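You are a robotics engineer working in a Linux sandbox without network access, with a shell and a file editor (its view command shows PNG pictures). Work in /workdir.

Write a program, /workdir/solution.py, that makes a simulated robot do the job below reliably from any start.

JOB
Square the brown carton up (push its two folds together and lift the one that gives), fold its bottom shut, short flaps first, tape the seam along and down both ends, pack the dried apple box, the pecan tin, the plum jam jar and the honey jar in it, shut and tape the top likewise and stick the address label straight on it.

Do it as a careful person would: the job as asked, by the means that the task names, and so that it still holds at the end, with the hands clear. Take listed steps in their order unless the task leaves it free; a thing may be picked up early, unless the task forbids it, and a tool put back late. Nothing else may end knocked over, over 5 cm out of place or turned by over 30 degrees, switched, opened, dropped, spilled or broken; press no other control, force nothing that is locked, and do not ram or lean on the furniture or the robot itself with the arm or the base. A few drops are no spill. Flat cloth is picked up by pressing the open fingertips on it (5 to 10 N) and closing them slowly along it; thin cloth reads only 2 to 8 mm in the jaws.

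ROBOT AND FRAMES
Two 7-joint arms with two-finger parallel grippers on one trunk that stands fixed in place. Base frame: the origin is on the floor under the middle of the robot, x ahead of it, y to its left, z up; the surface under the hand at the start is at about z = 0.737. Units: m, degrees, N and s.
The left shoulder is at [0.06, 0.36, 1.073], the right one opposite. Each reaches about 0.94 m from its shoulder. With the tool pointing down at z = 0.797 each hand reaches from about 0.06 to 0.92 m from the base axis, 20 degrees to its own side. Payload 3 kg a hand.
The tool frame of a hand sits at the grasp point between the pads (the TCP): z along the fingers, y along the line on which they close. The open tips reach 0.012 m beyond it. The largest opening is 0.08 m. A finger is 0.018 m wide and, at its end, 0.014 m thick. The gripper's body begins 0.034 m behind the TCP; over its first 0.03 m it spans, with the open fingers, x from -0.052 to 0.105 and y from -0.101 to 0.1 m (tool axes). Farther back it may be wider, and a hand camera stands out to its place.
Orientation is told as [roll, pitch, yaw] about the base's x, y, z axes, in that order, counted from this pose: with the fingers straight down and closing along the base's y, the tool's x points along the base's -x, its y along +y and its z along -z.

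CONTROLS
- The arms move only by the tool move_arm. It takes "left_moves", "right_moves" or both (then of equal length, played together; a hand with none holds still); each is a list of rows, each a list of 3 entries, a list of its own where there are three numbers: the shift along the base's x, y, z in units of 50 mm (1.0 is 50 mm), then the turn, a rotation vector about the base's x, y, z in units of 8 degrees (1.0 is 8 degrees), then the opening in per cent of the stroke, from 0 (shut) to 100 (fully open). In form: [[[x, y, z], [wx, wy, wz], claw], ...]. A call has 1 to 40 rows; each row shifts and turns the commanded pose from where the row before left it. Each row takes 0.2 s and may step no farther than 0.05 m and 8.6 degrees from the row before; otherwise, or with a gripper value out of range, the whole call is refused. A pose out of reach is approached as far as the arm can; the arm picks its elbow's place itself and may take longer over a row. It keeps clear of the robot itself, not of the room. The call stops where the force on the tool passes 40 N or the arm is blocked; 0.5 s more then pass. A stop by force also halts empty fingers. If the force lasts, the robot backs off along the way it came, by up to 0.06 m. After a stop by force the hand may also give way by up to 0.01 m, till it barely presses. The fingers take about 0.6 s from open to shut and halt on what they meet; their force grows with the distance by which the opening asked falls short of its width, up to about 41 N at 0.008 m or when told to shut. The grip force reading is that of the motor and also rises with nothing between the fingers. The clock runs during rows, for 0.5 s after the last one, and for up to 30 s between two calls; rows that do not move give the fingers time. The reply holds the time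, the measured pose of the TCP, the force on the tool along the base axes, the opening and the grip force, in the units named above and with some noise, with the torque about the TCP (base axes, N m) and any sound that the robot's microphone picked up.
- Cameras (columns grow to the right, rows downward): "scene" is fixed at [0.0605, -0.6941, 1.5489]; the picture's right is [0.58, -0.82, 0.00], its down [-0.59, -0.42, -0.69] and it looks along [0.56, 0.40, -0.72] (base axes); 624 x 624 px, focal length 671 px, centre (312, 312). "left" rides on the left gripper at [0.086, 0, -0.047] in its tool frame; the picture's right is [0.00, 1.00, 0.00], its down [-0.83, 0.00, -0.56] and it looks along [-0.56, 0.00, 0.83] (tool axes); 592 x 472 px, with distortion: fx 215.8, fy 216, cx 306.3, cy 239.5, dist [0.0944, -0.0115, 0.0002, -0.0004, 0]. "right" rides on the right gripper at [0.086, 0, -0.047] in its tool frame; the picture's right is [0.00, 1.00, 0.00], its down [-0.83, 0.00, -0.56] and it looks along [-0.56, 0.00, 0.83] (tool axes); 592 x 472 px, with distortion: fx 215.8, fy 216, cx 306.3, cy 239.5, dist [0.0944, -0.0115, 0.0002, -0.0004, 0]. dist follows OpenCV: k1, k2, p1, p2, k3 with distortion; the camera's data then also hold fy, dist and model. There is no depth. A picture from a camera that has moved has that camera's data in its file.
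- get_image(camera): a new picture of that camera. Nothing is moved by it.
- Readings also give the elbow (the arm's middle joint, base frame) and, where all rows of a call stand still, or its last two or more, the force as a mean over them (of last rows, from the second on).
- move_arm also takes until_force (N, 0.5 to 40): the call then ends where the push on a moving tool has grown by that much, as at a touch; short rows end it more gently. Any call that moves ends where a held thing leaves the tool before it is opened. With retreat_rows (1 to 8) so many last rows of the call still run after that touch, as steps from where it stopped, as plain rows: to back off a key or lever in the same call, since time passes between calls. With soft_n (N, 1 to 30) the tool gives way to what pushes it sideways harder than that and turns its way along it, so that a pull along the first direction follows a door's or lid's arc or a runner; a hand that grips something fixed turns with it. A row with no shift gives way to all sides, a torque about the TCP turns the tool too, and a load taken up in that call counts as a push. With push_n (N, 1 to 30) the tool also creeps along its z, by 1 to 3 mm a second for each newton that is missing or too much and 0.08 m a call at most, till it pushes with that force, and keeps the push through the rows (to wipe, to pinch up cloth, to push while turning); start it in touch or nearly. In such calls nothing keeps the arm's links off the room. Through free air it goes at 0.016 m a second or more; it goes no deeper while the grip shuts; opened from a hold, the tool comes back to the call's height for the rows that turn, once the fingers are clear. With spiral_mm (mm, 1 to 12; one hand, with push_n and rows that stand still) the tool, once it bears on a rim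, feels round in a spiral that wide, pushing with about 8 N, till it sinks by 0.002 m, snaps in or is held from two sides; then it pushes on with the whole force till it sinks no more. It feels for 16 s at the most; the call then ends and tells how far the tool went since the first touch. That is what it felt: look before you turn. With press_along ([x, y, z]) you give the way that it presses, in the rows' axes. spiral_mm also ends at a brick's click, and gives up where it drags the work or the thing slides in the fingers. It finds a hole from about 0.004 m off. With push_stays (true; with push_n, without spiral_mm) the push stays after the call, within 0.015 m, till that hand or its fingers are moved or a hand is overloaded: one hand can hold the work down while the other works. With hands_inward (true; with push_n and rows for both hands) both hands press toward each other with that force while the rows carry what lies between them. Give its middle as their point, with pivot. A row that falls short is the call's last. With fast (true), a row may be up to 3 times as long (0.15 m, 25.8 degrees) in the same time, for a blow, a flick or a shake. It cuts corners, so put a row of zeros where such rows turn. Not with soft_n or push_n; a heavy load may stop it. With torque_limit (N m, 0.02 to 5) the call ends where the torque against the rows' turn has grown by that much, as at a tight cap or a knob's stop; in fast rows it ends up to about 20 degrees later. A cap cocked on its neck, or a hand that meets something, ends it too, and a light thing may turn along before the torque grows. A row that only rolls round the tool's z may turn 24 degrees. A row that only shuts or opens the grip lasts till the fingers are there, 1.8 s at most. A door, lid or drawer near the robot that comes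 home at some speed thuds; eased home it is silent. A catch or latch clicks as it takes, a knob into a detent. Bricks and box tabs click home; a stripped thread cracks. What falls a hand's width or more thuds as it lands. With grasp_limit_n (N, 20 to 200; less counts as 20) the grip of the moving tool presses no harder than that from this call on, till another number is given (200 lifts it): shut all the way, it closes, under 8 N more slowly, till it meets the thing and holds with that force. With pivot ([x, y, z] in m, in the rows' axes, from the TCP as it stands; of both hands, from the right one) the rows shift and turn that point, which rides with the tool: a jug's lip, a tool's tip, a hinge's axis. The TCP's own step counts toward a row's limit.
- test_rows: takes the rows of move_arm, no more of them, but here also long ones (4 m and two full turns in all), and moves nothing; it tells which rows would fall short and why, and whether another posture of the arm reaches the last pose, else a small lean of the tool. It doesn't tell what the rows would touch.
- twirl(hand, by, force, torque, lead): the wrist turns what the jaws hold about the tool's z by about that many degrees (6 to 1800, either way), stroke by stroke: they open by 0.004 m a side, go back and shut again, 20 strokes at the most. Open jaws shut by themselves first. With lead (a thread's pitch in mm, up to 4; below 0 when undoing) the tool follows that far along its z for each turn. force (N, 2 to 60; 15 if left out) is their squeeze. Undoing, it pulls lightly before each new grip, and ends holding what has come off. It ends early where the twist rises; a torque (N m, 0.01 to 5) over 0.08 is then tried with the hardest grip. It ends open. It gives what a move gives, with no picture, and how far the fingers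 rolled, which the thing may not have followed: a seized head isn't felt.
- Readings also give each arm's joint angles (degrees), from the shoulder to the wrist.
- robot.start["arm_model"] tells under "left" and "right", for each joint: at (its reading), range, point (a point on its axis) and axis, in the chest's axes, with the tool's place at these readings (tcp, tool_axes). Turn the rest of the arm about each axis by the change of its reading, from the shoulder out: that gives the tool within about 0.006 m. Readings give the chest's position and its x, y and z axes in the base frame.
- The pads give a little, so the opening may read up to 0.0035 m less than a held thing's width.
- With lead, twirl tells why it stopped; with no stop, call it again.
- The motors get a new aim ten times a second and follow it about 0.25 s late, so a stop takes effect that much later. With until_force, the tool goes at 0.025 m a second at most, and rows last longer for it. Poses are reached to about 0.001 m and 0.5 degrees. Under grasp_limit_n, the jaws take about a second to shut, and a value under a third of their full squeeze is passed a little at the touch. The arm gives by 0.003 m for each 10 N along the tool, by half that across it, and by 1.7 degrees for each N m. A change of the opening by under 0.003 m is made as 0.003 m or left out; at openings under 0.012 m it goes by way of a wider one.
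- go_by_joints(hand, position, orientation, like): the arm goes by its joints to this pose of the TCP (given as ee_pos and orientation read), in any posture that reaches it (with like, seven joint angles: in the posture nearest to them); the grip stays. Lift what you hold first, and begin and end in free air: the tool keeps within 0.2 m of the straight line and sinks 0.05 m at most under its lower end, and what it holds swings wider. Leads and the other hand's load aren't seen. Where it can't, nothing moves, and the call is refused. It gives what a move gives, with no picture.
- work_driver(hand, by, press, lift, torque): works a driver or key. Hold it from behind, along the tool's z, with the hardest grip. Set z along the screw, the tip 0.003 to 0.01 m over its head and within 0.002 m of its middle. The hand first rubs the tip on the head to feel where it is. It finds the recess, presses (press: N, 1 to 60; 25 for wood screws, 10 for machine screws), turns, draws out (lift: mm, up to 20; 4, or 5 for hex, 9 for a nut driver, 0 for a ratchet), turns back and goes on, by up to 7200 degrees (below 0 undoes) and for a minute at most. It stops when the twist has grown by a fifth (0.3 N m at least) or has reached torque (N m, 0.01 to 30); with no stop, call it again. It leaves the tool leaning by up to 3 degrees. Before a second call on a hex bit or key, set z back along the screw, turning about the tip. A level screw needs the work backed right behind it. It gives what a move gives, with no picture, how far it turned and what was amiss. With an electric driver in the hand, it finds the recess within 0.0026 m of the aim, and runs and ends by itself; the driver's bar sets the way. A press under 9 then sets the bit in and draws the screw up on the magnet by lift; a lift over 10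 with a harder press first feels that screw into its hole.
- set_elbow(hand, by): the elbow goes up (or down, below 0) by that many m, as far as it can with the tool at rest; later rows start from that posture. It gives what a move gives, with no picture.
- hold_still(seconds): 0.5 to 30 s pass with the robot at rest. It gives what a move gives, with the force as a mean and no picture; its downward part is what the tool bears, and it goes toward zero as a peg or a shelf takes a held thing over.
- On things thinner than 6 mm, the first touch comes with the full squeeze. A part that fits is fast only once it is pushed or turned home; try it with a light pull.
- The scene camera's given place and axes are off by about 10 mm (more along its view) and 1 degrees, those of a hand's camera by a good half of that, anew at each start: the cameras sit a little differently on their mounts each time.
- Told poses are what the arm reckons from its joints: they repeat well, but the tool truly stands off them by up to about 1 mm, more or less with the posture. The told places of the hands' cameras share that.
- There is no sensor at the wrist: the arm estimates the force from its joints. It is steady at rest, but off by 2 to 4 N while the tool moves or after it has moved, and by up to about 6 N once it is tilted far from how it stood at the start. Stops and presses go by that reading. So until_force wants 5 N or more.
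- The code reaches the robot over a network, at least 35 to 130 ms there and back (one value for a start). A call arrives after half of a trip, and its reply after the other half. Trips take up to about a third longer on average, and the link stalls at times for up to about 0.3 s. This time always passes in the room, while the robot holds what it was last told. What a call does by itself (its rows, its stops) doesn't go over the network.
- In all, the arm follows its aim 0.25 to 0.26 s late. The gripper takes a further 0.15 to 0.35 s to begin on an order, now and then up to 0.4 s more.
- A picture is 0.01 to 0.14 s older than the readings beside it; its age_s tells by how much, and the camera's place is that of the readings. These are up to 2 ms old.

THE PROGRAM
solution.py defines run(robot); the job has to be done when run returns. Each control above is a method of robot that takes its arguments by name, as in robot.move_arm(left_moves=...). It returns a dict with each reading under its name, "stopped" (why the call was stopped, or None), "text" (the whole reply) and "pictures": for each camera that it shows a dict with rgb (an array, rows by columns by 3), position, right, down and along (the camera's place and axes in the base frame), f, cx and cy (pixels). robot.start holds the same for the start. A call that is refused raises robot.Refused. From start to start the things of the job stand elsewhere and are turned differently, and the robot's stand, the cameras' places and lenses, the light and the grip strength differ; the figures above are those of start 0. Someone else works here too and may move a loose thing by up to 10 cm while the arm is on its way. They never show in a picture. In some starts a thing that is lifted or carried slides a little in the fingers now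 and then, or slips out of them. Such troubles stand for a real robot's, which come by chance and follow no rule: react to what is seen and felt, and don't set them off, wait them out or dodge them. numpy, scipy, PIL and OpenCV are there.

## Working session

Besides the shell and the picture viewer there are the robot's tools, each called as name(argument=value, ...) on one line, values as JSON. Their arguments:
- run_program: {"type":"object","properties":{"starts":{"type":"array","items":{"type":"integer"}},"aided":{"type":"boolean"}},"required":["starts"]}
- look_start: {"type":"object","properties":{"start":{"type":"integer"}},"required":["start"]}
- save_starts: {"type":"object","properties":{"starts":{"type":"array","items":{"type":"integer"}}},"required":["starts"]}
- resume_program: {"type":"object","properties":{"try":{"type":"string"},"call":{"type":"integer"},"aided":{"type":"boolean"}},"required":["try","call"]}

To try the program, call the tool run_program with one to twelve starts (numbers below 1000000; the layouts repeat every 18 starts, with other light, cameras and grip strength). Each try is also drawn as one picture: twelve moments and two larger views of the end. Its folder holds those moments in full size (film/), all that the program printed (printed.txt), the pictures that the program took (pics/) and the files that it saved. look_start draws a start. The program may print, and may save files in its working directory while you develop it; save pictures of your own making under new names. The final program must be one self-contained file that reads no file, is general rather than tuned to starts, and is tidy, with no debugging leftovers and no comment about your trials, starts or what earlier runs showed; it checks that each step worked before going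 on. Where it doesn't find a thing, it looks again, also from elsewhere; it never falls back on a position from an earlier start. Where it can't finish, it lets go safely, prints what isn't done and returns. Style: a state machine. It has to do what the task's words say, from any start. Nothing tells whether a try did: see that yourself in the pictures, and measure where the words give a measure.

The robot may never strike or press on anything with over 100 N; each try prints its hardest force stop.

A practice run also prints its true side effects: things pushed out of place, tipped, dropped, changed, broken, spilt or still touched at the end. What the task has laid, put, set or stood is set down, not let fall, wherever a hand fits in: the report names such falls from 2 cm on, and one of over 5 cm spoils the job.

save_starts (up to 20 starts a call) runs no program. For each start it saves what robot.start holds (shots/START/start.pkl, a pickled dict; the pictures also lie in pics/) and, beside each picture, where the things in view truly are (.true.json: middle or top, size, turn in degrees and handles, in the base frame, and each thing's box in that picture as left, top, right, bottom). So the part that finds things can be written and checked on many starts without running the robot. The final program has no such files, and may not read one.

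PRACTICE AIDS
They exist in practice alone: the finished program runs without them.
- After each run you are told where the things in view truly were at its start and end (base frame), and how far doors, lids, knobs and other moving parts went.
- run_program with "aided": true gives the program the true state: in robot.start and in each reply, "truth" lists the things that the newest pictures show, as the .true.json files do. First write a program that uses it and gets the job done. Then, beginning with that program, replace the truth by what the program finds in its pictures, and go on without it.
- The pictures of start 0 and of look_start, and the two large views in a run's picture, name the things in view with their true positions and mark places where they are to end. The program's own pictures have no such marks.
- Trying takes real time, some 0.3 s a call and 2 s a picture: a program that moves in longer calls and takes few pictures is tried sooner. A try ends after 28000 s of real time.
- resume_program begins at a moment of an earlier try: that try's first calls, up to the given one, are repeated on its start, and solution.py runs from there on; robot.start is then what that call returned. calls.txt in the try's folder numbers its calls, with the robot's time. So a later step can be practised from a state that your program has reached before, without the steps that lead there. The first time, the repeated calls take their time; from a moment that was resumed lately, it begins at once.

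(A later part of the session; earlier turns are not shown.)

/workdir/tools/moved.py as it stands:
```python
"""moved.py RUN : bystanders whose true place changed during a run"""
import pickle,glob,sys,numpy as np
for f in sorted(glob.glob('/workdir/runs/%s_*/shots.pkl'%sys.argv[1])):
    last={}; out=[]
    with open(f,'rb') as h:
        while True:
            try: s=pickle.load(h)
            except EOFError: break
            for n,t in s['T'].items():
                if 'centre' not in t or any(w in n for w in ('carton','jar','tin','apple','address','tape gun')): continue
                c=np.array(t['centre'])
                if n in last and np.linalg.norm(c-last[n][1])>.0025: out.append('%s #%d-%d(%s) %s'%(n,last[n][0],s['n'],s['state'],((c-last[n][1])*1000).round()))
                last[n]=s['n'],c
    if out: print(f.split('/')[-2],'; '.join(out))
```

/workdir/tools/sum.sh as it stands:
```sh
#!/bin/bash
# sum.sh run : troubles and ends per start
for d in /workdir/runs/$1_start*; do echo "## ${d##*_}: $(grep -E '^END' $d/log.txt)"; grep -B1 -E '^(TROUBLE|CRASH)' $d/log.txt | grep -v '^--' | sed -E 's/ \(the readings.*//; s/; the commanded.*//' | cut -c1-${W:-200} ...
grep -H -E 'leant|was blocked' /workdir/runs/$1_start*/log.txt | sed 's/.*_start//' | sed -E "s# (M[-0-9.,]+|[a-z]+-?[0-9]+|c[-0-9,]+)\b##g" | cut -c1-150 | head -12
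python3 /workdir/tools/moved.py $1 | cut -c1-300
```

```bash
cd /workdir && tools/sum.sh 072 2>&1 | cut -c1-220 | head -100
```

```text
## start1004: END press_label t1234 real1595
#351 take R 635,102,820 F-1,-2,-0 w40  c512,-467,796 y-178 t90 !! stopped in row 4 (right hand): the held thing left the tool
TROUBLE pack stopped in row 4 (right hand): the held thing left the tool
## start1009: END tape_bottom t1135 real1536
   see leaflet 0.540,0.010,6.000 trust 0.37 shape0 err -314,395 5.0 
TROUBLE survey the leaflet is nowhere to be seen
   see leaflet 0.540,0.000,9.000 trust 0.33 shape0 err -314,385 8.0 
TROUBLE survey the leaflet is nowhere to be seen
   see leaflet 0.540,-0.020,6.000 trust 0.37 shape0 err -314,365 5.0 
TROUBLE survey the leaflet is nowhere to be seen
   see leaflet 0.540,0.010,6.000 trust 0.37 shape0 err -314,395 5.0 
TROUBLE survey the leaflet is nowhere to be seen
## start1011: END press_label t1188 real1554
#81 bend_tube L 627,-2,802 F-2,2,-2 w40 e5 | R 662,-262,915 F0,-4,2 w40 M0.3,0.3,-0.1 e9 lw92 c648,-142,738 y-83 t1 !! stopped in row 3 (right hand): the force on the tool passed its limit at 40 N
TROUBLE square stopped in row 3 (right hand): the force on the tool passed its limit at 40 N
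## start1022: END lay_out t411 real434
   see plum jam jar 0.585,-0.016,25.328 trust 0.35 shape1 err 140,111 0.0 
TROUBLE lay_out the plum jam jar is nowhere to be seen
   see plum jam jar 0.470,0.114,0.139 trust 0.35 shape0 err 25,241 0.0 
TROUBLE lay_out the plum jam jar is nowhere to be seen
   see plum jam jar 0.764,-0.061,-8.277 trust 0.33 shape1 err 319,66 0.0 
TROUBLE lay_out the plum jam jar is nowhere to be seen
   see plum jam jar 0.450,0.064,-12.724 trust 0.33 shape1 err 5,191 0.0 
TROUBLE lay_out the plum jam jar is nowhere to be seen
   see plum jam jar 0.433,-0.060,0.407 trust 0.35 shape2 err -12,67 0.0 
TROUBLE lay_out the plum jam jar is nowhere to be seen
   see plum jam jar 0.778,-0.064,-8.499 trust 0.29 shape1 err 333,63 0.0 
TROUBLE lay_out the plum jam jar is nowhere to be seen
## start1032: END square t397 real532
    joints -1,47,45,143,-3,-33,-47 26,-1,-9,149,-53,46,-48
TROUBLE square the left hand did not get where it was sent
    joints 2,47,43,140,-4,-33,-44 20,-2,-6,149,-53,46,-51
TROUBLE square the right hand did not get where it was sent
    joints -3,48,46,143,-3,-33,-49 21,-0,-4,148,-52,46,-48
TROUBLE square the left hand did not get where it was sent
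    joints 0,47,44,142,-4,-32,-45 21,-2,-5,149,-52,46,-50
TROUBLE square the left hand did not get where it was sent
    joints -2,48,45,143,-4,-33,-46 21,-1,-5,148,-52,46,-48
TROUBLE square the left hand did not get where it was sent
    joints -6,51,50,143,4,-33,-57 21,-0,-4,148,-52,46,-48
TROUBLE square the left hand did not get where it was sent
## start1035: END press_label t1238 real1598
## start1043: END press_label t1105 real1469
## start1058: END press_label t1106 real1466
1004/log.txt:#326 pack_box R 525,-406,776 F-0,-1,-1 !! the right forearm leant on something, up to 4 N 
1058/log.txt:#320 pack_box R 528,-410,768 F-3,1,-2 !! the right forearm leant on something, up to 32 N 
1058/log.txt:#321 release R 527,-411,767 F-1,1,-0 !! the right forearm leant on something, up to 32 N 
1058/log.txt:#322 pack_box R 517,-412,798 F-0,1,-1 !! the right forearm leant on something, up to 21 N 
072_start1035 feeder pane #335-341(pack) [ -3. -39.   0.]
```

```bash
cd /workdir && wc -l src/*.py && cat tools/l.sh tools/sum.sh tools/build.sh && ls; ls runs 2>/dev/null | tail -20
```

```text
    87 src/a_base.py
    59 src/b_shapes.py
   270 src/c_vision.py
   147 src/d_things.py
   161 src/e_poses.py
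   212 src/f_plan.py
   108 src/g_arms.py
   345 src/h_worker.py
   689 src/i_job.py
   109 src/z_dev.py
  2187 total
#!/bin/bash
# l.sh run start [from-state] [to-state]  : compact log
f=/workdir/runs/$1_start$2/log.txt
awk -v a="== $3" -v b="== ${4:-ZZZ}" 'index($0,a)==1{p=1} index($0,b)==1{exit} p' $f | grep -v -E '^#[0-9]+ (pic|>look|>park|park|lift|release|>take|>put) ' | sed -E 's/ (lw|rw|bw)8[0-9]//g; s/ t90//; s/ w80//g' | cut -c1-${W:-260}
#!/bin/bash
# sum.sh run : troubles and ends per start
for d in /workdir/runs/$1_start*; do echo "## ${d##*_}: $(grep -E '^END' $d/log.txt)"; grep -B1 -E '^(TROUBLE|CRASH)' $d/log.txt | grep -v '^--' | sed -E 's/ \(the readings.*//; s/; the commanded.*//' | cut -c1-${W:-200}; done
grep -H -E 'leant|was blocked' /workdir/runs/$1_start*/log.txt | sed 's/.*_start//' | sed -E "s# (M[-0-9.,]+|[a-z]+-?[0-9]+|c[-0-9,]+)\b##g" | cut -c1-150 | head -12
python3 /workdir/tools/moved.py $1 | cut -c1-300
#!/bin/bash
# build.sh final | build.sh dev [STOP=state] [MAXT=n] [from=rundir:state[:k]]
cd /workdir; cat src/[a-y]_*.py | grep -v '#DEV' > solution.py
[ "$1" = final ] && exit
cat src/[a-y]_*.py > solution.py
cat src/z_dev.py >> solution.py; shift
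for a in "$@"; do case $a in
 STOP=*) echo "STOP='${a#STOP=}'" >> solution.py;;
 MAXT=*) echo $a >> solution.py;;
 +*) cat ${a#+} >> solution.py;;
 from=*) IFS=: read d s k <<< "${a#from=}"; l=$(grep " $s " runs/$d/states.txt | sed -n "${k:-1}p"); set -- $l; echo "RESUME=($1,'$2','$3')" >> solution.py; echo resume $d call $1;;
esac; done
python3 -c "import ast;ast.parse(open('solution.py').read())"
data
exp
pics
runs
shots
solution.py
src
start0
tools
view
070_start1001
070_start1004
070_start1014
070_start1017
070_start1023
070_start1040
071_start1004
071_start1012
071_start1014
071_start1017
071_start1025
071_start1040
072_start1004
072_start1009
072_start1011
072_start1022
072_start1032
072_start1035
072_start1043
072_start1058
```

```bash
cd /workdir && cat src/h_worker.py
```

```text
# --------------------------------------------------------------------------- looking and handling

SURE = 0.62
OPEN, SHUT = (0, 0, 0, 0), (90, 90, 90, 90)
GRIP_FORCE = {APPLES: 20, PECANS: 30}
JAR_LEAN = {JAM: 15, HONEY: 5}


def bottom_up(right, left, short, shear=90):
    return resting(carton(shear, OPEN, (right, short, left, short)))


def claw_for(found):
    """The opening that lets the fingers down on both sides of one of the goods."""
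    return (found.shape.size[1] + 0.013) / 0.0008


def upright(right, left, far, near):
    return resting(carton(90, SHUT, (right, far, left, near)))


class Worker:
    """The skills that the steps of the job share."""

    def __init__(self, robot):
        self.arms = Arms(robot)
        self.room = Room(USUAL_TABLE, None)
        self.held, self.packed, self.packing = {}, [], False
        self.reserved = np.zeros((0, 3))

    @property
    def carton(self):
        return self.room.things[CARTON]

    def is_inside(self, point):
        """Whether the point lies in the carton while that stands open."""
        return self.packing and distance(self.carton.local(point), block(LENGTH, WIDTH, 1, z=-0.5)) < 0

    # ---- moving

    def body(self, hand, pose):
        """Points of the hand and of what it holds."""
        points = [hand_points(pose, self.arms.claw[hand])]
        if hand in self.held:
            _, found, grasp = self.held[hand]
            points.append(in_tool(solid_points(found.shape.bounds), grasp) @ pose[1].T + pose[0])
        return np.vstack(points)

    def route(self, hand, goal):
        """A way to the goal that rises as far as it must to pass over everything."""
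        for height in np.arange(0, 0.46, 0.03):
            ends = [within_reach(hand, pose, self.room.table + height) for pose in (self.arms.pose(hand), goal)]
            path = blend(hand, *ends)
            points = np.vstack([self.body(hand, pose) for pose in path])
            if min(self.room.clearance(points, self.room.things), points[:, 2].min() - self.room.table) > 0.02:
                break
        return path + [goal]

    def travel(self, goals, claw=None):
        """Take the hands to their goals together, or else one after the other."""
        if claw is not None:
            self.arms.claw.update({hand: claw for hand in goals if hand not in self.held})
        step = 0.03 if any(hand in self.held for hand in goals) else 0.04
        self.arms.raise_elbows(goals)
        try:
            self.arms.move({hand: self.route(hand, goal) for hand, goal in goals.items()}, step)
        except FellShort:
            for hand, goal in goals.items():
                if self.arms.twisted(hand, 90):
                    self.arms.move({hand: [within_reach(hand, self.arms.pose(hand), self.room.table + 0.38)]})
                    self.arms.by_joints(hand, HOME[hand], ELBOW_UP)
                self.arms.raise_elbows(goals)
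                self.arms.move({hand: self.route(hand, goal)}, step)
        self.arms.raise_elbows(goals)

    def park(self, *hands):
        away = [hand for hand in hands if norm(self.arms.pose(hand)[0] - HOME[hand][0]) > 0.02]
        if away:
            self.travel({hand: HOME[hand] for hand in away})
        for hand in away:
            if self.arms.twisted(hand, 20):
                self.arms.by_joints(hand, HOME[hand], ELBOW_UP)

    def make_way(self, *working):
        self.park(*(hand for hand in HANDS if hand not in working))

    def approach(self, claw=None, **goals):
        """Travel to poses that are given in the carton's frame."""
        self.travel({hand: self.carton(goal)[0] for hand, goal in goals.items()}, claw)

    def reach_across(self, pose):
        """Bring the left hand near a level pose at the carton, in the posture that keeps its wrist off the table."""
        pose = within_reach("left", backed(self.carton(pose)[0], 0.1), self.room.table + 0.25)
        self.park(*HANDS)
        with contextlib.suppress(Trouble):
            self.arms.by_joints("left", pose, [40, 25, 0, 110, 120, 55, float(90 * pose[1][2, 0] - 65)])

    def go(self, left=(), right=(), **options):
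        """Move through poses that are given in the carton's frame."""
        paths = {hand: self.carton(*poses) for hand, poses in zip(HANDS, (left, right)) if poses}
        return self.arms.move(paths, **options)

    def both(self, pose_of, stages, **options):
        self.go(*([pose_of(hand, *stage) for stage in stages] for hand in HANDS), **options)

    def lift(self, hand, height, **options):
        self.arms.move({hand: [raised(self.arms.pose(hand), height)]}, **options)

    # ---- looking

    def look(self, target, away, **angles):
        """Pictures of the target, by each named hand from its (yaw, tilt)."""
        self.make_way(*angles, *self.held)
        with contextlib.suppress(FellShort):
            self.travel({hand: viewpoint(hand, target, away, *angle) for hand, angle in angles.items()}, claw=100)
        return [self.arms.view(hand) for hand in angles]

    def overview(self):
        sights = zip(HANDS, (0.08, -0.42))
        self.travel({hand: viewpoint(hand, vec(0.64, y, self.room.table), 0.48, 0, 18) for hand, y in sights}, claw=100)
        return [self.arms.view(hand) for hand in HANDS]

    def match(self, name, views, near=None, within=0.12):
        """The best match of the thing in the views, anywhere on the table or near a place."""
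        places = self.room.places(0.01)
        if near is not None:
            places = places[np.linalg.norm((places - near)[:, :2], axis=1) < within]
        for other in self.room.others(name, *GOODS[len(self.packed):], self.packing and CARTON):
            for part in self.room.things[other].blocks:
                places = places[distance(places + Z * (self.room.table + 0.02), part) > -0.008]
        for view in views if self.packing else ():
            view.into(placed([block(LENGTH, WIDTH, 0, z=TOP_HINGE)], self.carton.pose, self.room.table))
        upright, *tipped = (shape.find(views, self.room.table, places) for shape in SHAPES[name])
        for found in tipped:
            found.trust *= 0.88
        return max([upright, *tipped], key=lambda found: found.trust)

    def locate(self, name, views=()):
        """Find the thing in the views, or else by looking where it was and then all over the table."""
        sights = [("left", 0.6, 0.08, -35), ("right", 0.62, -0.5, 10), ("right", 0.68, -0.2, 70),
                  ("left", 0.72, 0.05, -80), ("right", 0.5, -0.25, -60), ("left", 0.5, 0.2, 30)]
        if name not in (*GOODS, LABEL):
            sights.sort(key=lambda sight: sight[0] == "left")
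        if self.packing:
            sights.insert(0, ("right", *self.carton.pose - Z * 90))
        if name in self.room.things:
            place = self.room.things[name].origin
            hand = min(HANDS, key=lambda hand: norm(place + 0.15 * Y - SHOULDER[hand]))
            sights.insert(0, (hand, *place[:2], bearing(place - SHOULDER[hand])))
        while True:
            found = self.match(name, views) if views else None
            if found and found.trust > SURE:
                self.room.things[name] = found
                return found
            if not sights:
                raise Trouble(f"the {name} is nowhere to be seen")
            hand, x, y, yaw = sights.pop(0)
            views = self.look(vec(x, y, self.room.table), 0.38, **{hand: (yaw, 10)})

    def confirm(self, name, hand):
        """Look at the thing from where the hand is; returns whether it is still where it was taken to be."""
        before, views = self.room.things[name], [self.arms.view(hand)]
        found = self.match(name, views, before.origin)
        self.room.things[name] = found if found.trust > SURE else self.locate(name)
        return found.trust > SURE and found.shape is before.shape and norm(found.origin - before.origin) < 0.012

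    def look_at_carton(self, height, yaw=55, tilt=33):
        angles = {hand: (-SIDE[hand] * yaw, tilt) for hand in HANDS if hand not in self.held}
        return self.look(self.carton.at(0, 0, height / 2), 0.42, **angles)

    def see_carton(self, model, guesses, slack, views=None):
        """Fit the carton's pose and a model's angles, from the guess that covers it best; returns the angles."""
        table, expected = self.room.table, self.carton.pose

        def fitted(pose, angles):
            return fit(views, lambda x: placed(model(*x[3:]), x, table), [*pose, *angles], [0.01, 0.01, 4, *slack],
                       "card", "table white", (16, 8, 4, 3))

        def covered(pose, angles):
            solid = placed(model(*angles), pose, table)
            return sum((1.0 * view.mask("card dark") - view.mask("table white"))[view.cover(solid)].sum() for view in views)

        for sight in ((), (80, 38), (42, 48)):
            views = views or self.look_at_carton(corners_of(model(*guesses[0]))[:, 2].max(), *sight)
            fits = [fitted(expected, guesses[0])]
            if fits[0][1] < 0.6:
                poses = grid(span(expected[0], 0.15, 0.015), span(expected[1], 0.15, 0.015), span(expected[2], 42, 7))
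                for angles in guesses:
                    probes = [(solid_points(model(*angles))[::5] * 0.95, "card", 1)]
                    fits.append(fitted(search(views, probes, poses, table)[0], angles))
            pose = max(fits, key=lambda f: f[1])[0][:3]
            best, edges = fitted(pose, guesses[np.argmax([covered(pose, angles) for angles in guesses])])
            if edges > 0.45:
                self.note_carton(model(*best[3:]), best, edges)
                return best[3:]
            views = None
        raise Trouble("the carton does not look as it should")

    def note_carton(self, solid, pose, trust=1.0):
        low, high = corners_of(solid).min(0), corners_of(solid).max(0)
        shape = Shape(solid, [], [], "card", bounds=[slab(low, *np.diag(high - low))])
        self.room.things[CARTON] = Found(shape, pose, self.room.table, trust)

    # ---- picking and placing

    def fits(self, hand, pose, claw, name):
        """The room to spare for the hand in this pose, at the named thing."""
        spare = min(ease(hand, *pose), ease(hand, *backed(pose, 0.07)))
        if spare < 0:
            return spare
        points, others = hand_points(pose, claw), self.room.others(name)
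        if self.is_inside(pose[0]):
            others.remove(CARTON)
            spare = min(spare, *(room_inside(self.carton.local(points - way * pose[1][:, 2])) for way in (0, 0.08)))
        return min(spare, points[:len(PALM), 2].min() - self.room.table, self.room.clearance(points, others))

    def grasps(self, name, found, hand, packing=False, room=0.003):
        """The grasps, in the thing's frame, that this hand has room for; the best come first."""
        top, is_round = found.shape.size[2], len(found.shape.turns) == 1
        if name in JAR_LEAN:
            heights = [top - (0.011 if is_round else 0.02)]
            slants = [(lean, 0) for lean in ([JAR_LEAN[name]] if packing else (0, 7, 15, -15, -30, -45))]
        else:
            heights = [top - 0.008, top - 0.004]
            slants = [(0, 0.006)] if packing else [*itertools.product((0, 12, -12), span(0, 0.02, 0.01)), (-28, 0.018)]
        rated = []
        for height, turn, (lean, offset) in itertools.product(heights, range(0, 360, 10 if is_round else 180), slants):
            grasp = box_grasp(height, turn, lean, offset)
            pose, = found(grasp)
            spare = self.fits(hand, pose, claw_for(found), name)
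            fuss = abs(lean) + 300 * (abs(offset) + height) + abs(wrist_angle(hand, *pose)) / 20
            if spare > room:
                rated.append((fuss / 5000 - min(spare, 0.015), grasp))
        return [grasp for _, grasp in sorted(rated, key=lambda r: r[0])]

    def take(self, name, hand, choose):
        """Pick the thing up with the grasp that choose gives for it; on the table, look again just before."""
        inside = self.is_inside(self.room.things[name].origin)
        for _ in range(1 if inside else 5):
            found = self.room.things[name]
            self.travel({hand: backed(found(choose(found))[0], 0.08)}, claw=100)
            if not (inside or self.confirm(name, hand)):
                continue
            found = self.room.things[name]
            grasp, claw = choose(found), 60 if name == GUN else claw_for(found)
            pose, = found(grasp)
            self.travel({hand: backed(pose, 0.06)}, claw)
            if not self.arms.move({hand: [pose]}, 0.01, until_force=12):
                self.arms.grip(hand, 0, grasp_limit_n=GRIP_FORCE.get(name, 200))
                if abs(self.arms.opening(hand) - (0.022 if name == GUN else found.shape.size[1])) < 0.005:
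                    self.held[hand] = name, self.room.things.pop(name), grasp
                    self.arms.move({hand: [backed(pose, 0.03)]}, 0.01)
                    return grasp
                self.arms.grip(hand, claw, grasp_limit_n=200)
            self.arms.move({hand: [backed(pose, 0.08)]}, 0.02)
        raise Trouble(f"the fingers do not get round the {name}")

    def release(self, hand, claw=88):
        self.arms.grip(hand, claw, grasp_limit_n=200)
        return self.held.pop(hand)

    def put(self, hand, pose):
        """Set what the hand holds down on the table at pose (x, y, yaw)."""
        name, found, grasp = self.held[hand]
        there = Found(found.shape, pose, self.room.table, found.trust)
        goal, = there(grasp)
        self.travel({hand: backed(goal, 0.03)})
        self.arms.move({hand: [goal]}, 0.005, until_force=14)
        self.release(hand, 60 if name == GUN else 88)
        self.room.things[name] = there
        self.arms.move({hand: [backed(goal, 0.07)]})

    def free_place(self, name, found, hand, grasp, for_packing):
        """Where the thing could be set down out of the way, if asked so that the right hand can pack it."""
        room, corners = self.room, solid_points(found.shape.bounds)
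        places = room.places(0.02, 0.06)
        places = places[reach(hand, places + Z * (room.table + 0.1), DOWN) > -0.05]
        poses = (places[:, None] + grid([0], [0], found.yaw + vec(0, 45, -45, 90, -90))).reshape(-1, 3)
        points = np.array([placed([corners], pose, room.table)[0] for pose in poses])
        gaps = room.clearance(points, room.others(name))
        left, right = (np.linalg.norm((poses - SHOULDER[h])[:, :2], axis=1) > 0.76 for h in HANDS)
        cost = np.linalg.norm((poses - found.pose) * (1, 1, 0.0004), axis=1) + 0.6 * left + 0.3 * right
        for gap, kept in ((0.04, 0.025), (0.02, 0.025), (0.012, 0.012)):
            for pose in poses[np.argsort(cost)][gaps[np.argsort(cost)] > gap]:
                there = Found(found.shape, pose, room.table, found.trust)
                if (distance(self.reserved, there.blocks[0]).min(initial=1) > kept
                        and self.fits(hand, there(grasp)[0], 88, name) > kept / 3
                        and (not for_packing or self.grasps(name, there, "right", packing=True, room=0.01))):
                    return pose
        return None

    def shift_good(self, name, for_packing=False):
        """Move one of the goods to a free place; returns whether a hand could."""
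        def carry(hand, room):
            def choose(found):
                for grasp in self.grasps(name, found, hand, room=room)[:3]:
                    if self.free_place(name, found, hand, grasp, for_packing) is not None:
                        return grasp
                raise Trouble(f"there is no room to move the {name}")

            try:
                choose(self.room.things[name])
            except Trouble:
                return False
            self.make_way(hand)
            room -= 0.003
            grasp = self.take(name, hand, choose)
            self.put(hand, self.free_place(name, self.held[hand][1], hand, grasp, for_packing))
            return True

        if self.is_inside(self.room.things[name].origin):
            return carry("right", -0.002)
        return (any(carry(hand, 0.003) for hand in HANDS) or name not in JAR_LEAN and self.pull_out(name)
                or any(carry(hand, -0.003) for hand in HANDS))

    def pull_out(self, name):
        """Slide a box by its top to where the fingers can get round it; returns whether a hand could."""
        found, room = self.room.things[name], self.room
        holds = [(hand, box_grasp(found.shape.size[2] + TIP + 0.002, turn, lean, offset)) for hand in HANDS
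                 for turn in (90, 270, 60, 120, 240, 300) for lean in (0, 12, -12) for offset in (0, 0.01, -0.01)]
        hand, hold = max(holds, key=lambda way: min(0.012, self.fits(way[0], found(way[1])[0], 30, name)))
        for far, way in itertools.product((0.05, 0.08, 0.11, 0.14), range(0, 360, 15)):
            path = [Found(found.shape, pose, room.table, 1) for pose in
                    np.linspace(found.pose, found.pose + far * heading(way), 5)[1:]]
            if (distance(path[-1].origin, room.top) < -0.06
                    and all(room.clearance(solid_points(f.blocks), room.others(name)) > 0
                            and self.fits(hand, f(hold)[0], 30, name) > 0.002 for f in path)
                    and self.grasps(name, path[-1], hand, room=0.008)):
                self.make_way(hand)
                self.slide(hand, found, hold, path[-1].pose, 8, 30)
                room.things[name] = path[-1]
                return True
        return False

    def slide(self, hand, found, grasp, goal, force, claw):
        """Press the pads on the thing and slide it over the table to goal (x, y, yaw)."""
        self.travel({hand: raised(found(grasp)[0], 0.04)}, claw)
        self.arms.move({hand: found(grasp)}, 0.015)
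        self.arms.press(hand, force)
        way = [Frame(pose, self.room.table)(grasp)[0] for pose in np.linspace(found.pose, goal, 9)[1:]]
        self.arms.aim[hand] = found(grasp)[0]
        self.arms.move({hand: way}, 0.008, touching=True, push_n=force, press_along=[0, 0, -1])
        self.lift(hand, 0.06)
```

```bash
cd /workdir && sed -n 1,345p src/i_job.py
```

```text
# --------------------------------------------------------------------------- the job

class Job(Worker):
    """A state machine: each state does one step, checks it and names the state that follows."""

    STEPS = {
        "survey": "find the things",
        "lay_out": "make room for the carton",
        "square": "square the carton up",
        "stand": "stand it bottom up",
        "fold_bottom_short": "fold the bottom's short flaps",
        "turn": "turn it for taping",
        "fold_bottom_long": "fold the bottom's long flaps",
        "tape_bottom": "tape the bottom",
        "flip": "turn it upright",
        "splay": "open it for packing",
        "pack": "pack the goods",
        "check_packed": "see that they are all in",
        "fold_top_short": "fold the top's short flaps",
        "fold_top_long": "fold the top's long flaps",
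        "tape_top": "tape the top",
        "label": "lay the label on",
        "press_label": "press the label down",
    }
    MOST_VISITS = {"lay_out": 14, "square": 12, "pack": 20, "check_packed": 10}

    def __init__(self, robot):
        super().__init__(robot)
        self.squaring, self.closing = squaring_sweep(), closing_sweep()
        self.spot = self.squared = self.gun_place = None
        self.shear, self.bends = 2, 0
        self.visits = dict.fromkeys(self.STEPS, 0)

    def run(self, state="survey"):
        while state != "done":
            self.visits[state] += 1
            try:
                if self.visits[state] > self.MOST_VISITS.get(state, 5):
                    return self.give_up(state)
                if self.held:
                    raise Trouble("a hand is not free")
                state = getattr(self, state)()
            except (Trouble, ValueError) as trouble:
                print(f"Trying to {self.STEPS[state]}: {trouble}")
                self.recover()
        self.park(*HANDS)
        print("The carton is packed, taped and labelled.")

    def recover(self):
        """Back both hands off, put down what they still hold and take them out of the way."""
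        for action, hand in itertools.product((self.back_off, self.clear_away), HANDS):
            try:
                action(hand)
            except Trouble as trouble:
                print(f"Backing off: {trouble}")

    def back_off(self, hand):
        place, axes = self.arms.pose(hand)
        if hand not in self.held and self.arms.claw[hand] == 0:
            self.arms.grip(hand, 40, grasp_limit_n=200)
        if place[2] < self.room.table + 0.25:
            self.arms.move({hand: [(place - 0.03 * axes[:, 2] + 0.01 * Z, axes)]}, 0.015)

    def clear_away(self, hand):
        if hand in self.held:
            self.arms.grip(hand, 0)
            if self.arms.opening(hand) > 0.015:
                self.put(hand, self.held[hand][1].pose)
            else:
                name, found, _ = self.release(hand)
                below = [*self.arms.pose(hand)[0][:2], found.yaw]
                self.room.things[name] = Found(found.shape, below, self.room.table, 0)
        self.park(hand)

    def give_up(self, state):
        self.recover()
        left = list(self.STEPS)[list(self.STEPS).index(state):]
        print("Not done: " + "; ".join(self.STEPS[step] for step in left))

    # ---- getting ready

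    def survey(self):
        """Find the flat carton, calibrate the cameras on it, feel the table's height and map the things."""
        views = self.overview()
        probes = [(np.vstack([frame(0.37, 0.235, 0.01, 3), frame(0.2, 0.1, 0.01, 2)]), "card", 0.5),
                  (frame(0.45, 0.315, 0, 3), "not card", 0.5)]
        poses = grid(span(0.62, 0.26, 0.02), span(-0.25, 0.4, 0.02), span(-90, 48, 6))
        flat = lying_carton(2)
        pose, _ = fit(views, lambda x: placed(flat, x, USUAL_TABLE), search(views, probes, poses, USUAL_TABLE)[0],
                      (0.02, 0.02, 5), "card", reaches=(14, 8))
        middle = vec(min(pose[0], 0.62), pose[1], USUAL_TABLE)
        for angles in ((75, 25), (0, 38), (-75, 25)):
            views += self.look(middle, 0.43, right=angles)
        for aside, angles in ((0.05, (-100, 30)), (0.03, (-50, 40)), (0.15, (10, 25))):
            views += self.look(middle + Y * aside, 0.46, left=angles)
        self.map_room(views, pose, 0.01)
        self.feel_table()
        self.map_room(views, self.carton.pose, 0.0001)
        return "lay_out"

    def map_room(self, views, pose, table_slack):
        flat, left, right = lying_carton(2), *self.arms.cameras.values()

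        def model(x):
            left.mount, right.mount = x[4:10], x[10:]
            return placed(flat, x, x[3])

        slack = [0.02, 0.02, 5, table_slack] + [0.005, 0.005, 0.01, 0.7, 0.7, 0.7] * 2
        best, edges = fit(views, model, [*pose, self.room.table, *np.zeros(12)], slack, "card", reaches=(12, 6, 3, 3))
        model(best)
        if edges < 0.5:
            raise Trouble("the flat carton is not in view")
        self.room = Room(best[3], table_outline(views, best[3], best))
        self.note_carton(flat, best)
        self.locate(LEAFLET, views[2:6])
        self.gun_place = self.locate(GUN, views[1:5])
        for name in (LABEL, *GOODS):
            self.locate(name, [views[0], views[5], views[7]])

    def feel_table(self):
        room = self.room
        places = room.places(0.02, 0.05) + Z * (room.table + TIP)
        places = places[np.argsort(np.linalg.norm(places - self.carton.origin, axis=1))]
        pose = next(((place, DOWN) for place in places if self.fits("right", (place, DOWN), 0, None) > 0.02), None)
        if pose is None:
            raise Trouble("there is no free place on the table")
        self.park("left")
        self.travel({"right": raised(pose, 0.03)}, claw=0)
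        self.arms.move({"right": [raised(pose, 0.01)]}, 0.01)
        if not self.arms.move({"right": [raised(pose, -0.015)]}, 0.0015, until_force=8):
            raise Trouble("the table is not where it seemed to be")
        self.arms.press("right", 10)
        room.table = self.arms.pose("right")[0][2] - TIP
        self.lift("right", 0.08)

    def best_spot(self, sweep, spots, cost):
        spare, in_way = self.room.margins(sweep, spots)
        return spots[np.argmax(20 * np.minimum(spare, 0.022) - 0.03 * in_way - cost)]

    def cut_off(self, name):
        """Whether the carton on the work spot would keep both hands from a thing that one can take now."""
        carton, found = self.carton, self.room.things[name]
        self.note_carton(upright(-52, 0, 0, 0), self.spot)
        later = any(self.grasps(name, found, hand) for hand in HANDS)
        self.room.things[CARTON] = carton
        return not later and any(self.grasps(name, found, hand, room=-0.003) for hand in HANDS)

    def make_room(self, *uses):
        """Move the goods out of the room that sweeps need at their spots, and from where they would be cut off."""
        room = self.room
        uses += (hand_points(GUN_GRASP), [room.things[GUN].pose]),
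        self.reserved = np.vstack([placed([points], spot, room.table)[0] for points, spots in uses for spot in spots])
        for _ in range(6):
            middle = np.mean([room.things[name].origin for name in (LABEL, *GOODS) if name in room.things], 0)
            views = self.look(middle, 0.42, left=(-30, 12))
            gaps = {name: distance(self.reserved, self.locate(name, views).blocks[0]).min() for name in GOODS}
            if not any([self.shift_good(name) for name in reversed(GOODS) if gaps[name] < 0.006 or self.cut_off(name)]):
                break
        if min(gaps.values()) < 0:
            raise Trouble("the goods cannot be moved out of the way")

    def lay_out(self):
        """Choose where to work, clear that room and slide the flat carton there."""
        self.see_carton(lambda: lying_carton(2), [()], ())
        here = self.carton.pose
        spots = grid(span(0.58, 0.14, 0.01), span(-0.22, 0.22, 0.01), span(5, 25, 2.5))
        self.spot = self.best_spot(self.closing, spots, 0.002 * np.abs(spots[:, 2] - 5))
        spots = grid(span(here[0], 0.14, 0.02), span(here[1], 0.16, 0.02), span(here[2], 35, 5))
        good_enough = self.room.margins(self.squaring, here[None])[0][0] > 0.012 - 0.003 * self.visits["lay_out"]
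        there = here if good_enough else self.best_spot(
            self.squaring, spots, np.linalg.norm((spots - here) * (1, 1, 0.004), axis=1))
        self.squared = Frame(there, 0).moved(SQUARED_AT).pose
        self.make_room((solid_points(lying_carton(2)), np.linspace(here, there, 5)[1:]), (self.squaring.points, [there]),
                       (solid_points([block(0.25, 0.18, 0)]), np.linspace(self.squared, self.spot, 9)),
                       (self.closing.points, [self.spot]))
        if norm(there - here) == 0:
            return "square"
        self.park("left")
        self.slide("right", self.carton, (vec(-0.015, 0, 0.027), tool(-Z, -Y)), there, 12, 100)
        self.note_carton(lying_carton(2), there)
        return "lay_out"

    # ---- squaring

    def square(self):
        """Open the flat tube, then bend it past square, so that it springs back to square."""
        self.shear, = self.see_carton(lying_carton, [(shear,) for shear in (self.shear, 2, 20, 45, 70, 90)], [6])
        if self.shear > 88.5 - self.bends:
            return "stand"
        if self.shear < 6 and norm((self.carton.moved(SQUARED_AT).pose - self.squared)[:2]) > 0.025:
            return "lay_out"
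        flat = self.carton.moved(WIDTH / 2 * (1 - cos(self.shear)))
        if self.shear < 70:
            shift = np.clip(flat.local(self.squared)[0] - SQUARED_AT + SQUARE_SHIFT, 0.01, SQUARE_SHIFT)
            self.open_tube(flat, shift)
            self.bend_tube(flat, shift, stopped=True)
        else:
            shift = 0.007
            self.park("left")
            self.travel({"right": raised(flat(fold_lift(self.shear - 3, 0, 35, shift))[0], 0.03)}, claw=50)
            self.arms.move({"right": flat(fold_lift(self.shear, 0, 35, shift))}, 0.01)
            self.bend_tube(flat, shift, stopped=False)
        self.shear = 90
        return "square"

    def bend_tube(self, flat, shift, stopped):
        """Lead the upper right fold over to the left, pressing the tube on the table.

        Where the left hand stops the tube from sliding, it moves up the wall to stay there until past square.
        """
        def lead(shear, gap=0.002):
            paths = {"right": flat(raised(fold_lift(shear, 0.001, 35, shift), -depth))}
            if stopped and shear < 115:
                paths["left"] = flat(fold_stop(46, shift - gap, shear, 0.06))
            arms.move(paths, 0.01, touching=True)

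        arms = self.arms
        depth = arms.press("right", 22 if stopped else 16)
        if stopped:
            arms.move({"left": flat(*(fold_stop(lean, shift - 0.011, self.shear, rise)
                                      for lean, rise in ((23, 0), (25, 0.025), (46, 0.06))))}, 0.01)
        for shear in (85, 95) if stopped else (95,):
            lead(shear)
            depth += arms.press("right", 22)
        lead(112, 0.04)
        self.note_carton(lying_carton(90), flat.moved(SQUARED_AT + shift - SQUARE_SHIFT).pose)
        self.park("left")
        arms.move({"right": flat(raised(fold_lift(125, 0.001, 35, shift), -0.026))}, 0.01)
        arms.press("right", 12)
        self.bends += 1
        arms.wait(6)
        arms.move({"right": flat(*(fold_lift(shear, -0.003, 35, shift) for shear in range(125, 74, -10)))}, 0.012,
                  touching=True)
        self.lift("right", 0.05)

    def open_tube(self, flat, shift):
        """Push the two folds together and lift the one that gives."""
        def fold(*stages, step):
            self.arms.move({"right": flat(*(fold_lift(*stage) for stage in stages))}, step)

        def stop(share):
            return fold_stop(np.interp(self.shear, (30, 40, 60, 77), (3, 5, 16, 23)), share * shift, self.shear)

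        first = fold_lift(2, -0.015, 15)
        if self.shear > 6:
            first = fold_lift(self.shear, 0, np.clip(self.shear - 10, 15, 35), 0.02)
        goals = dict(zip(HANDS, flat(stop(0), first)))
        self.travel({hand: raised(goal, 0.06) for hand, goal in goals.items()}, claw=50)
        self.arms.move({hand: [goal] for hand, goal in goals.items()}, 0.02)
        if self.shear <= 6:
            fold((2, 0.011, 15), step=0.003)
            fold((6, 0.013, 15), (10, 0.015, 15), step=0.005)
        elif self.shear < 30:
            fold((self.shear, 0.007, 15), step=0.005)
        if self.shear < 20:
            fold((20, 0.005, 15), step=0.01)
        rise = 0
        for shear, share in ((30, 0), (40, 0.375), (50, 0.75), (60, 1), (69, 1), (77, 1)):
            self.shear = max(shear, self.shear)
            poses = flat(stop(share), raised(fold_lift(self.shear, 0.001, min(35, self.shear - 8), share * shift), rise))
            self.arms.move({hand: [pose] for hand, pose in zip(HANDS, poses)}, 0.01)
            rise += max(0, self.arms.force("right")[2] - 16) / 4000

    def turn_in_clamp(self, clamp_pose, angle, lift, claw):
        """Clamp the carton between both hands, lift it, turn it about their line and set it down."""
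        squeeze = {"push_n": 10, "hands_inward": True, "touching": True}
        self.reach_across(clamp_pose("left", 0))
        self.approach(claw=claw, **{hand: raised(clamp_pose(hand, 0, 0, 0.035), 0.06) for hand in HANDS})
        self.both(clamp_pose, [(0, 0.04, 0.012), (0, 0, 0.012)], step=0.02)
        self.arms.raise_elbows(HANDS)
        self.both(clamp_pose, [(0,)], step=0.004)
        self.both(clamp_pose, [(0,)] * 8, **squeeze)
        turns = np.linspace(0, angle, angle // 8 + 2)
        with contextlib.suppress(FellShort):
            self.both(clamp_pose, [(0, 0.006), *((turned, lift) for turned in turns), (angle, 0.008)], step=0.025, **squeeze)
        self.both(clamp_pose, [(angle, 0.001)], step=0.003, **squeeze)
        self.both(clamp_pose, [(angle, 0.001, 0.02)], step=0.01)
        self.both(clamp_pose, [(angle, 0.05, 0.02), (angle, 0.07, 0.04)])

    def stand(self):
        def tube(standing, shear):
            return bottom_up(0, 0, 0, shear) if standing > 0.5 else lying_carton(shear)

        expected = int(self.carton.shape.size[2] > 0.2)
        if self.see_carton(tube, [(expected, 90), (1 - expected, 90)], (0.01, 3))[0] > 0.5:
            return "fold_bottom_short"
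        self.turn_in_clamp(stand_clamp, 90, 0.014, 35)
        self.note_carton(bottom_up(0, 0, 0), self.carton.pose)
        return "stand"

    # ---- the bottom

    def fold_bottom_short(self):
        """Fold both short flaps well past level and hold them, so that they stay down."""
        self.see_carton(bottom_up, [(0, 0, 0, 90), (0, 0, 70, 90)], (2, 2, 2, 3))
        self.approach(claw=100, **{hand: short_pair(hand, -10, 0.12) for hand in HANDS})
        self.both(short_pair, [(-12, 0.06)], step=0.02)
        self.both(short_pair, [(angle, 0.05) for angle in range(10, 116, 15)], step=0.015)
        self.both(short_pair, [(130, 0.045), (145, 0.042)], step=0.01)
        self.arms.wait(15)
        self.both(short_pair, [(125, 0.045), (100, 0.05), (70, 0.05), (10, 0.125)], step=0.02)
        return "turn"

    def turn(self):
        """Take a long flap and swing the carton to the work spot, with its seam pointing ahead."""
        if self.see_carton(bottom_up, [(0, 0, 87, 90), (0, 0, 0, 90)], (2, 2, 2, 3))[2] < 70:
            return "fold_bottom_short"
        if norm((self.carton.pose - self.spot) * (1, 1, 0.002)) < 0.004 * self.visits["turn"]:
            return "fold_bottom_long"
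        frames = [Frame(pose, self.room.table) for pose in np.linspace(self.carton.pose, self.spot, 20)]
        pinch = max((flap_pinch(-1, BOTTOM_HINGE, camera) for camera in (X, -X)),
                    key=lambda pose: min(ease("right", *f(pose)[0]) for f in frames))
        self.park("left")
        self.approach(right=raised(pinch, 0.05), claw=40)
        self.go(right=[pinch], step=0.02)
        self.arms.grip("right", 0, grasp_limit_n=200)
        self.arms.move({"right": [f(pinch)[0] for f in frames]}, 0.02)
        self.arms.grip("right", 40)
        self.lift("right", 0.06)
        self.note_carton(bottom_up(0, 0, 87), self.spot)
        return "turn"

    def push_long_flaps(self, hinge, stages):
        self.both(long_push, [(hinge, *stage) for stage in stages], step=0.015)

    def fold_bottom_long(self):
        if self.visits["fold_bottom_long"] > 1:
            self.see_carton(bottom_up, [(0, 0, 87), (53, 53, 87)], (6, 6, 2))
        self.approach(claw=100, **{hand: long_push(hand, BOTTOM_HINGE, -25, 0.12) for hand in HANDS})
        for angle in (-10, 10, 20, 30, 40):
            self.push_long_flaps(BOTTOM_HINGE, [(angle, 0.07)])
        self.push_long_flaps(BOTTOM_HINGE, [(50, 0.055), (65, 0.04), (80, 0.04), (90, 0.04)])
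        self.set_long_flaps(BOTTOM_HINGE, 0.04)
        return "tape_bottom"

    def set_long_flaps(self, hinge, radius):
        """Hold the long flaps shut for a while, so that they spring back less."""
        self.push_long_flaps(hinge, [(94, radius)])
        self.arms.wait(10)
        self.push_long_flaps(hinge, [(80, radius), (60, radius), (40, radius), (0, 0.08), (-25, 0.12)])

    def tape_bottom(self):
        return self.tape(BOTTOM_HINGE + BOARD / 2, lambda right, left: bottom_up(right, left, 88),
                         "fold_bottom_long", "tape_bottom", "flip")
```

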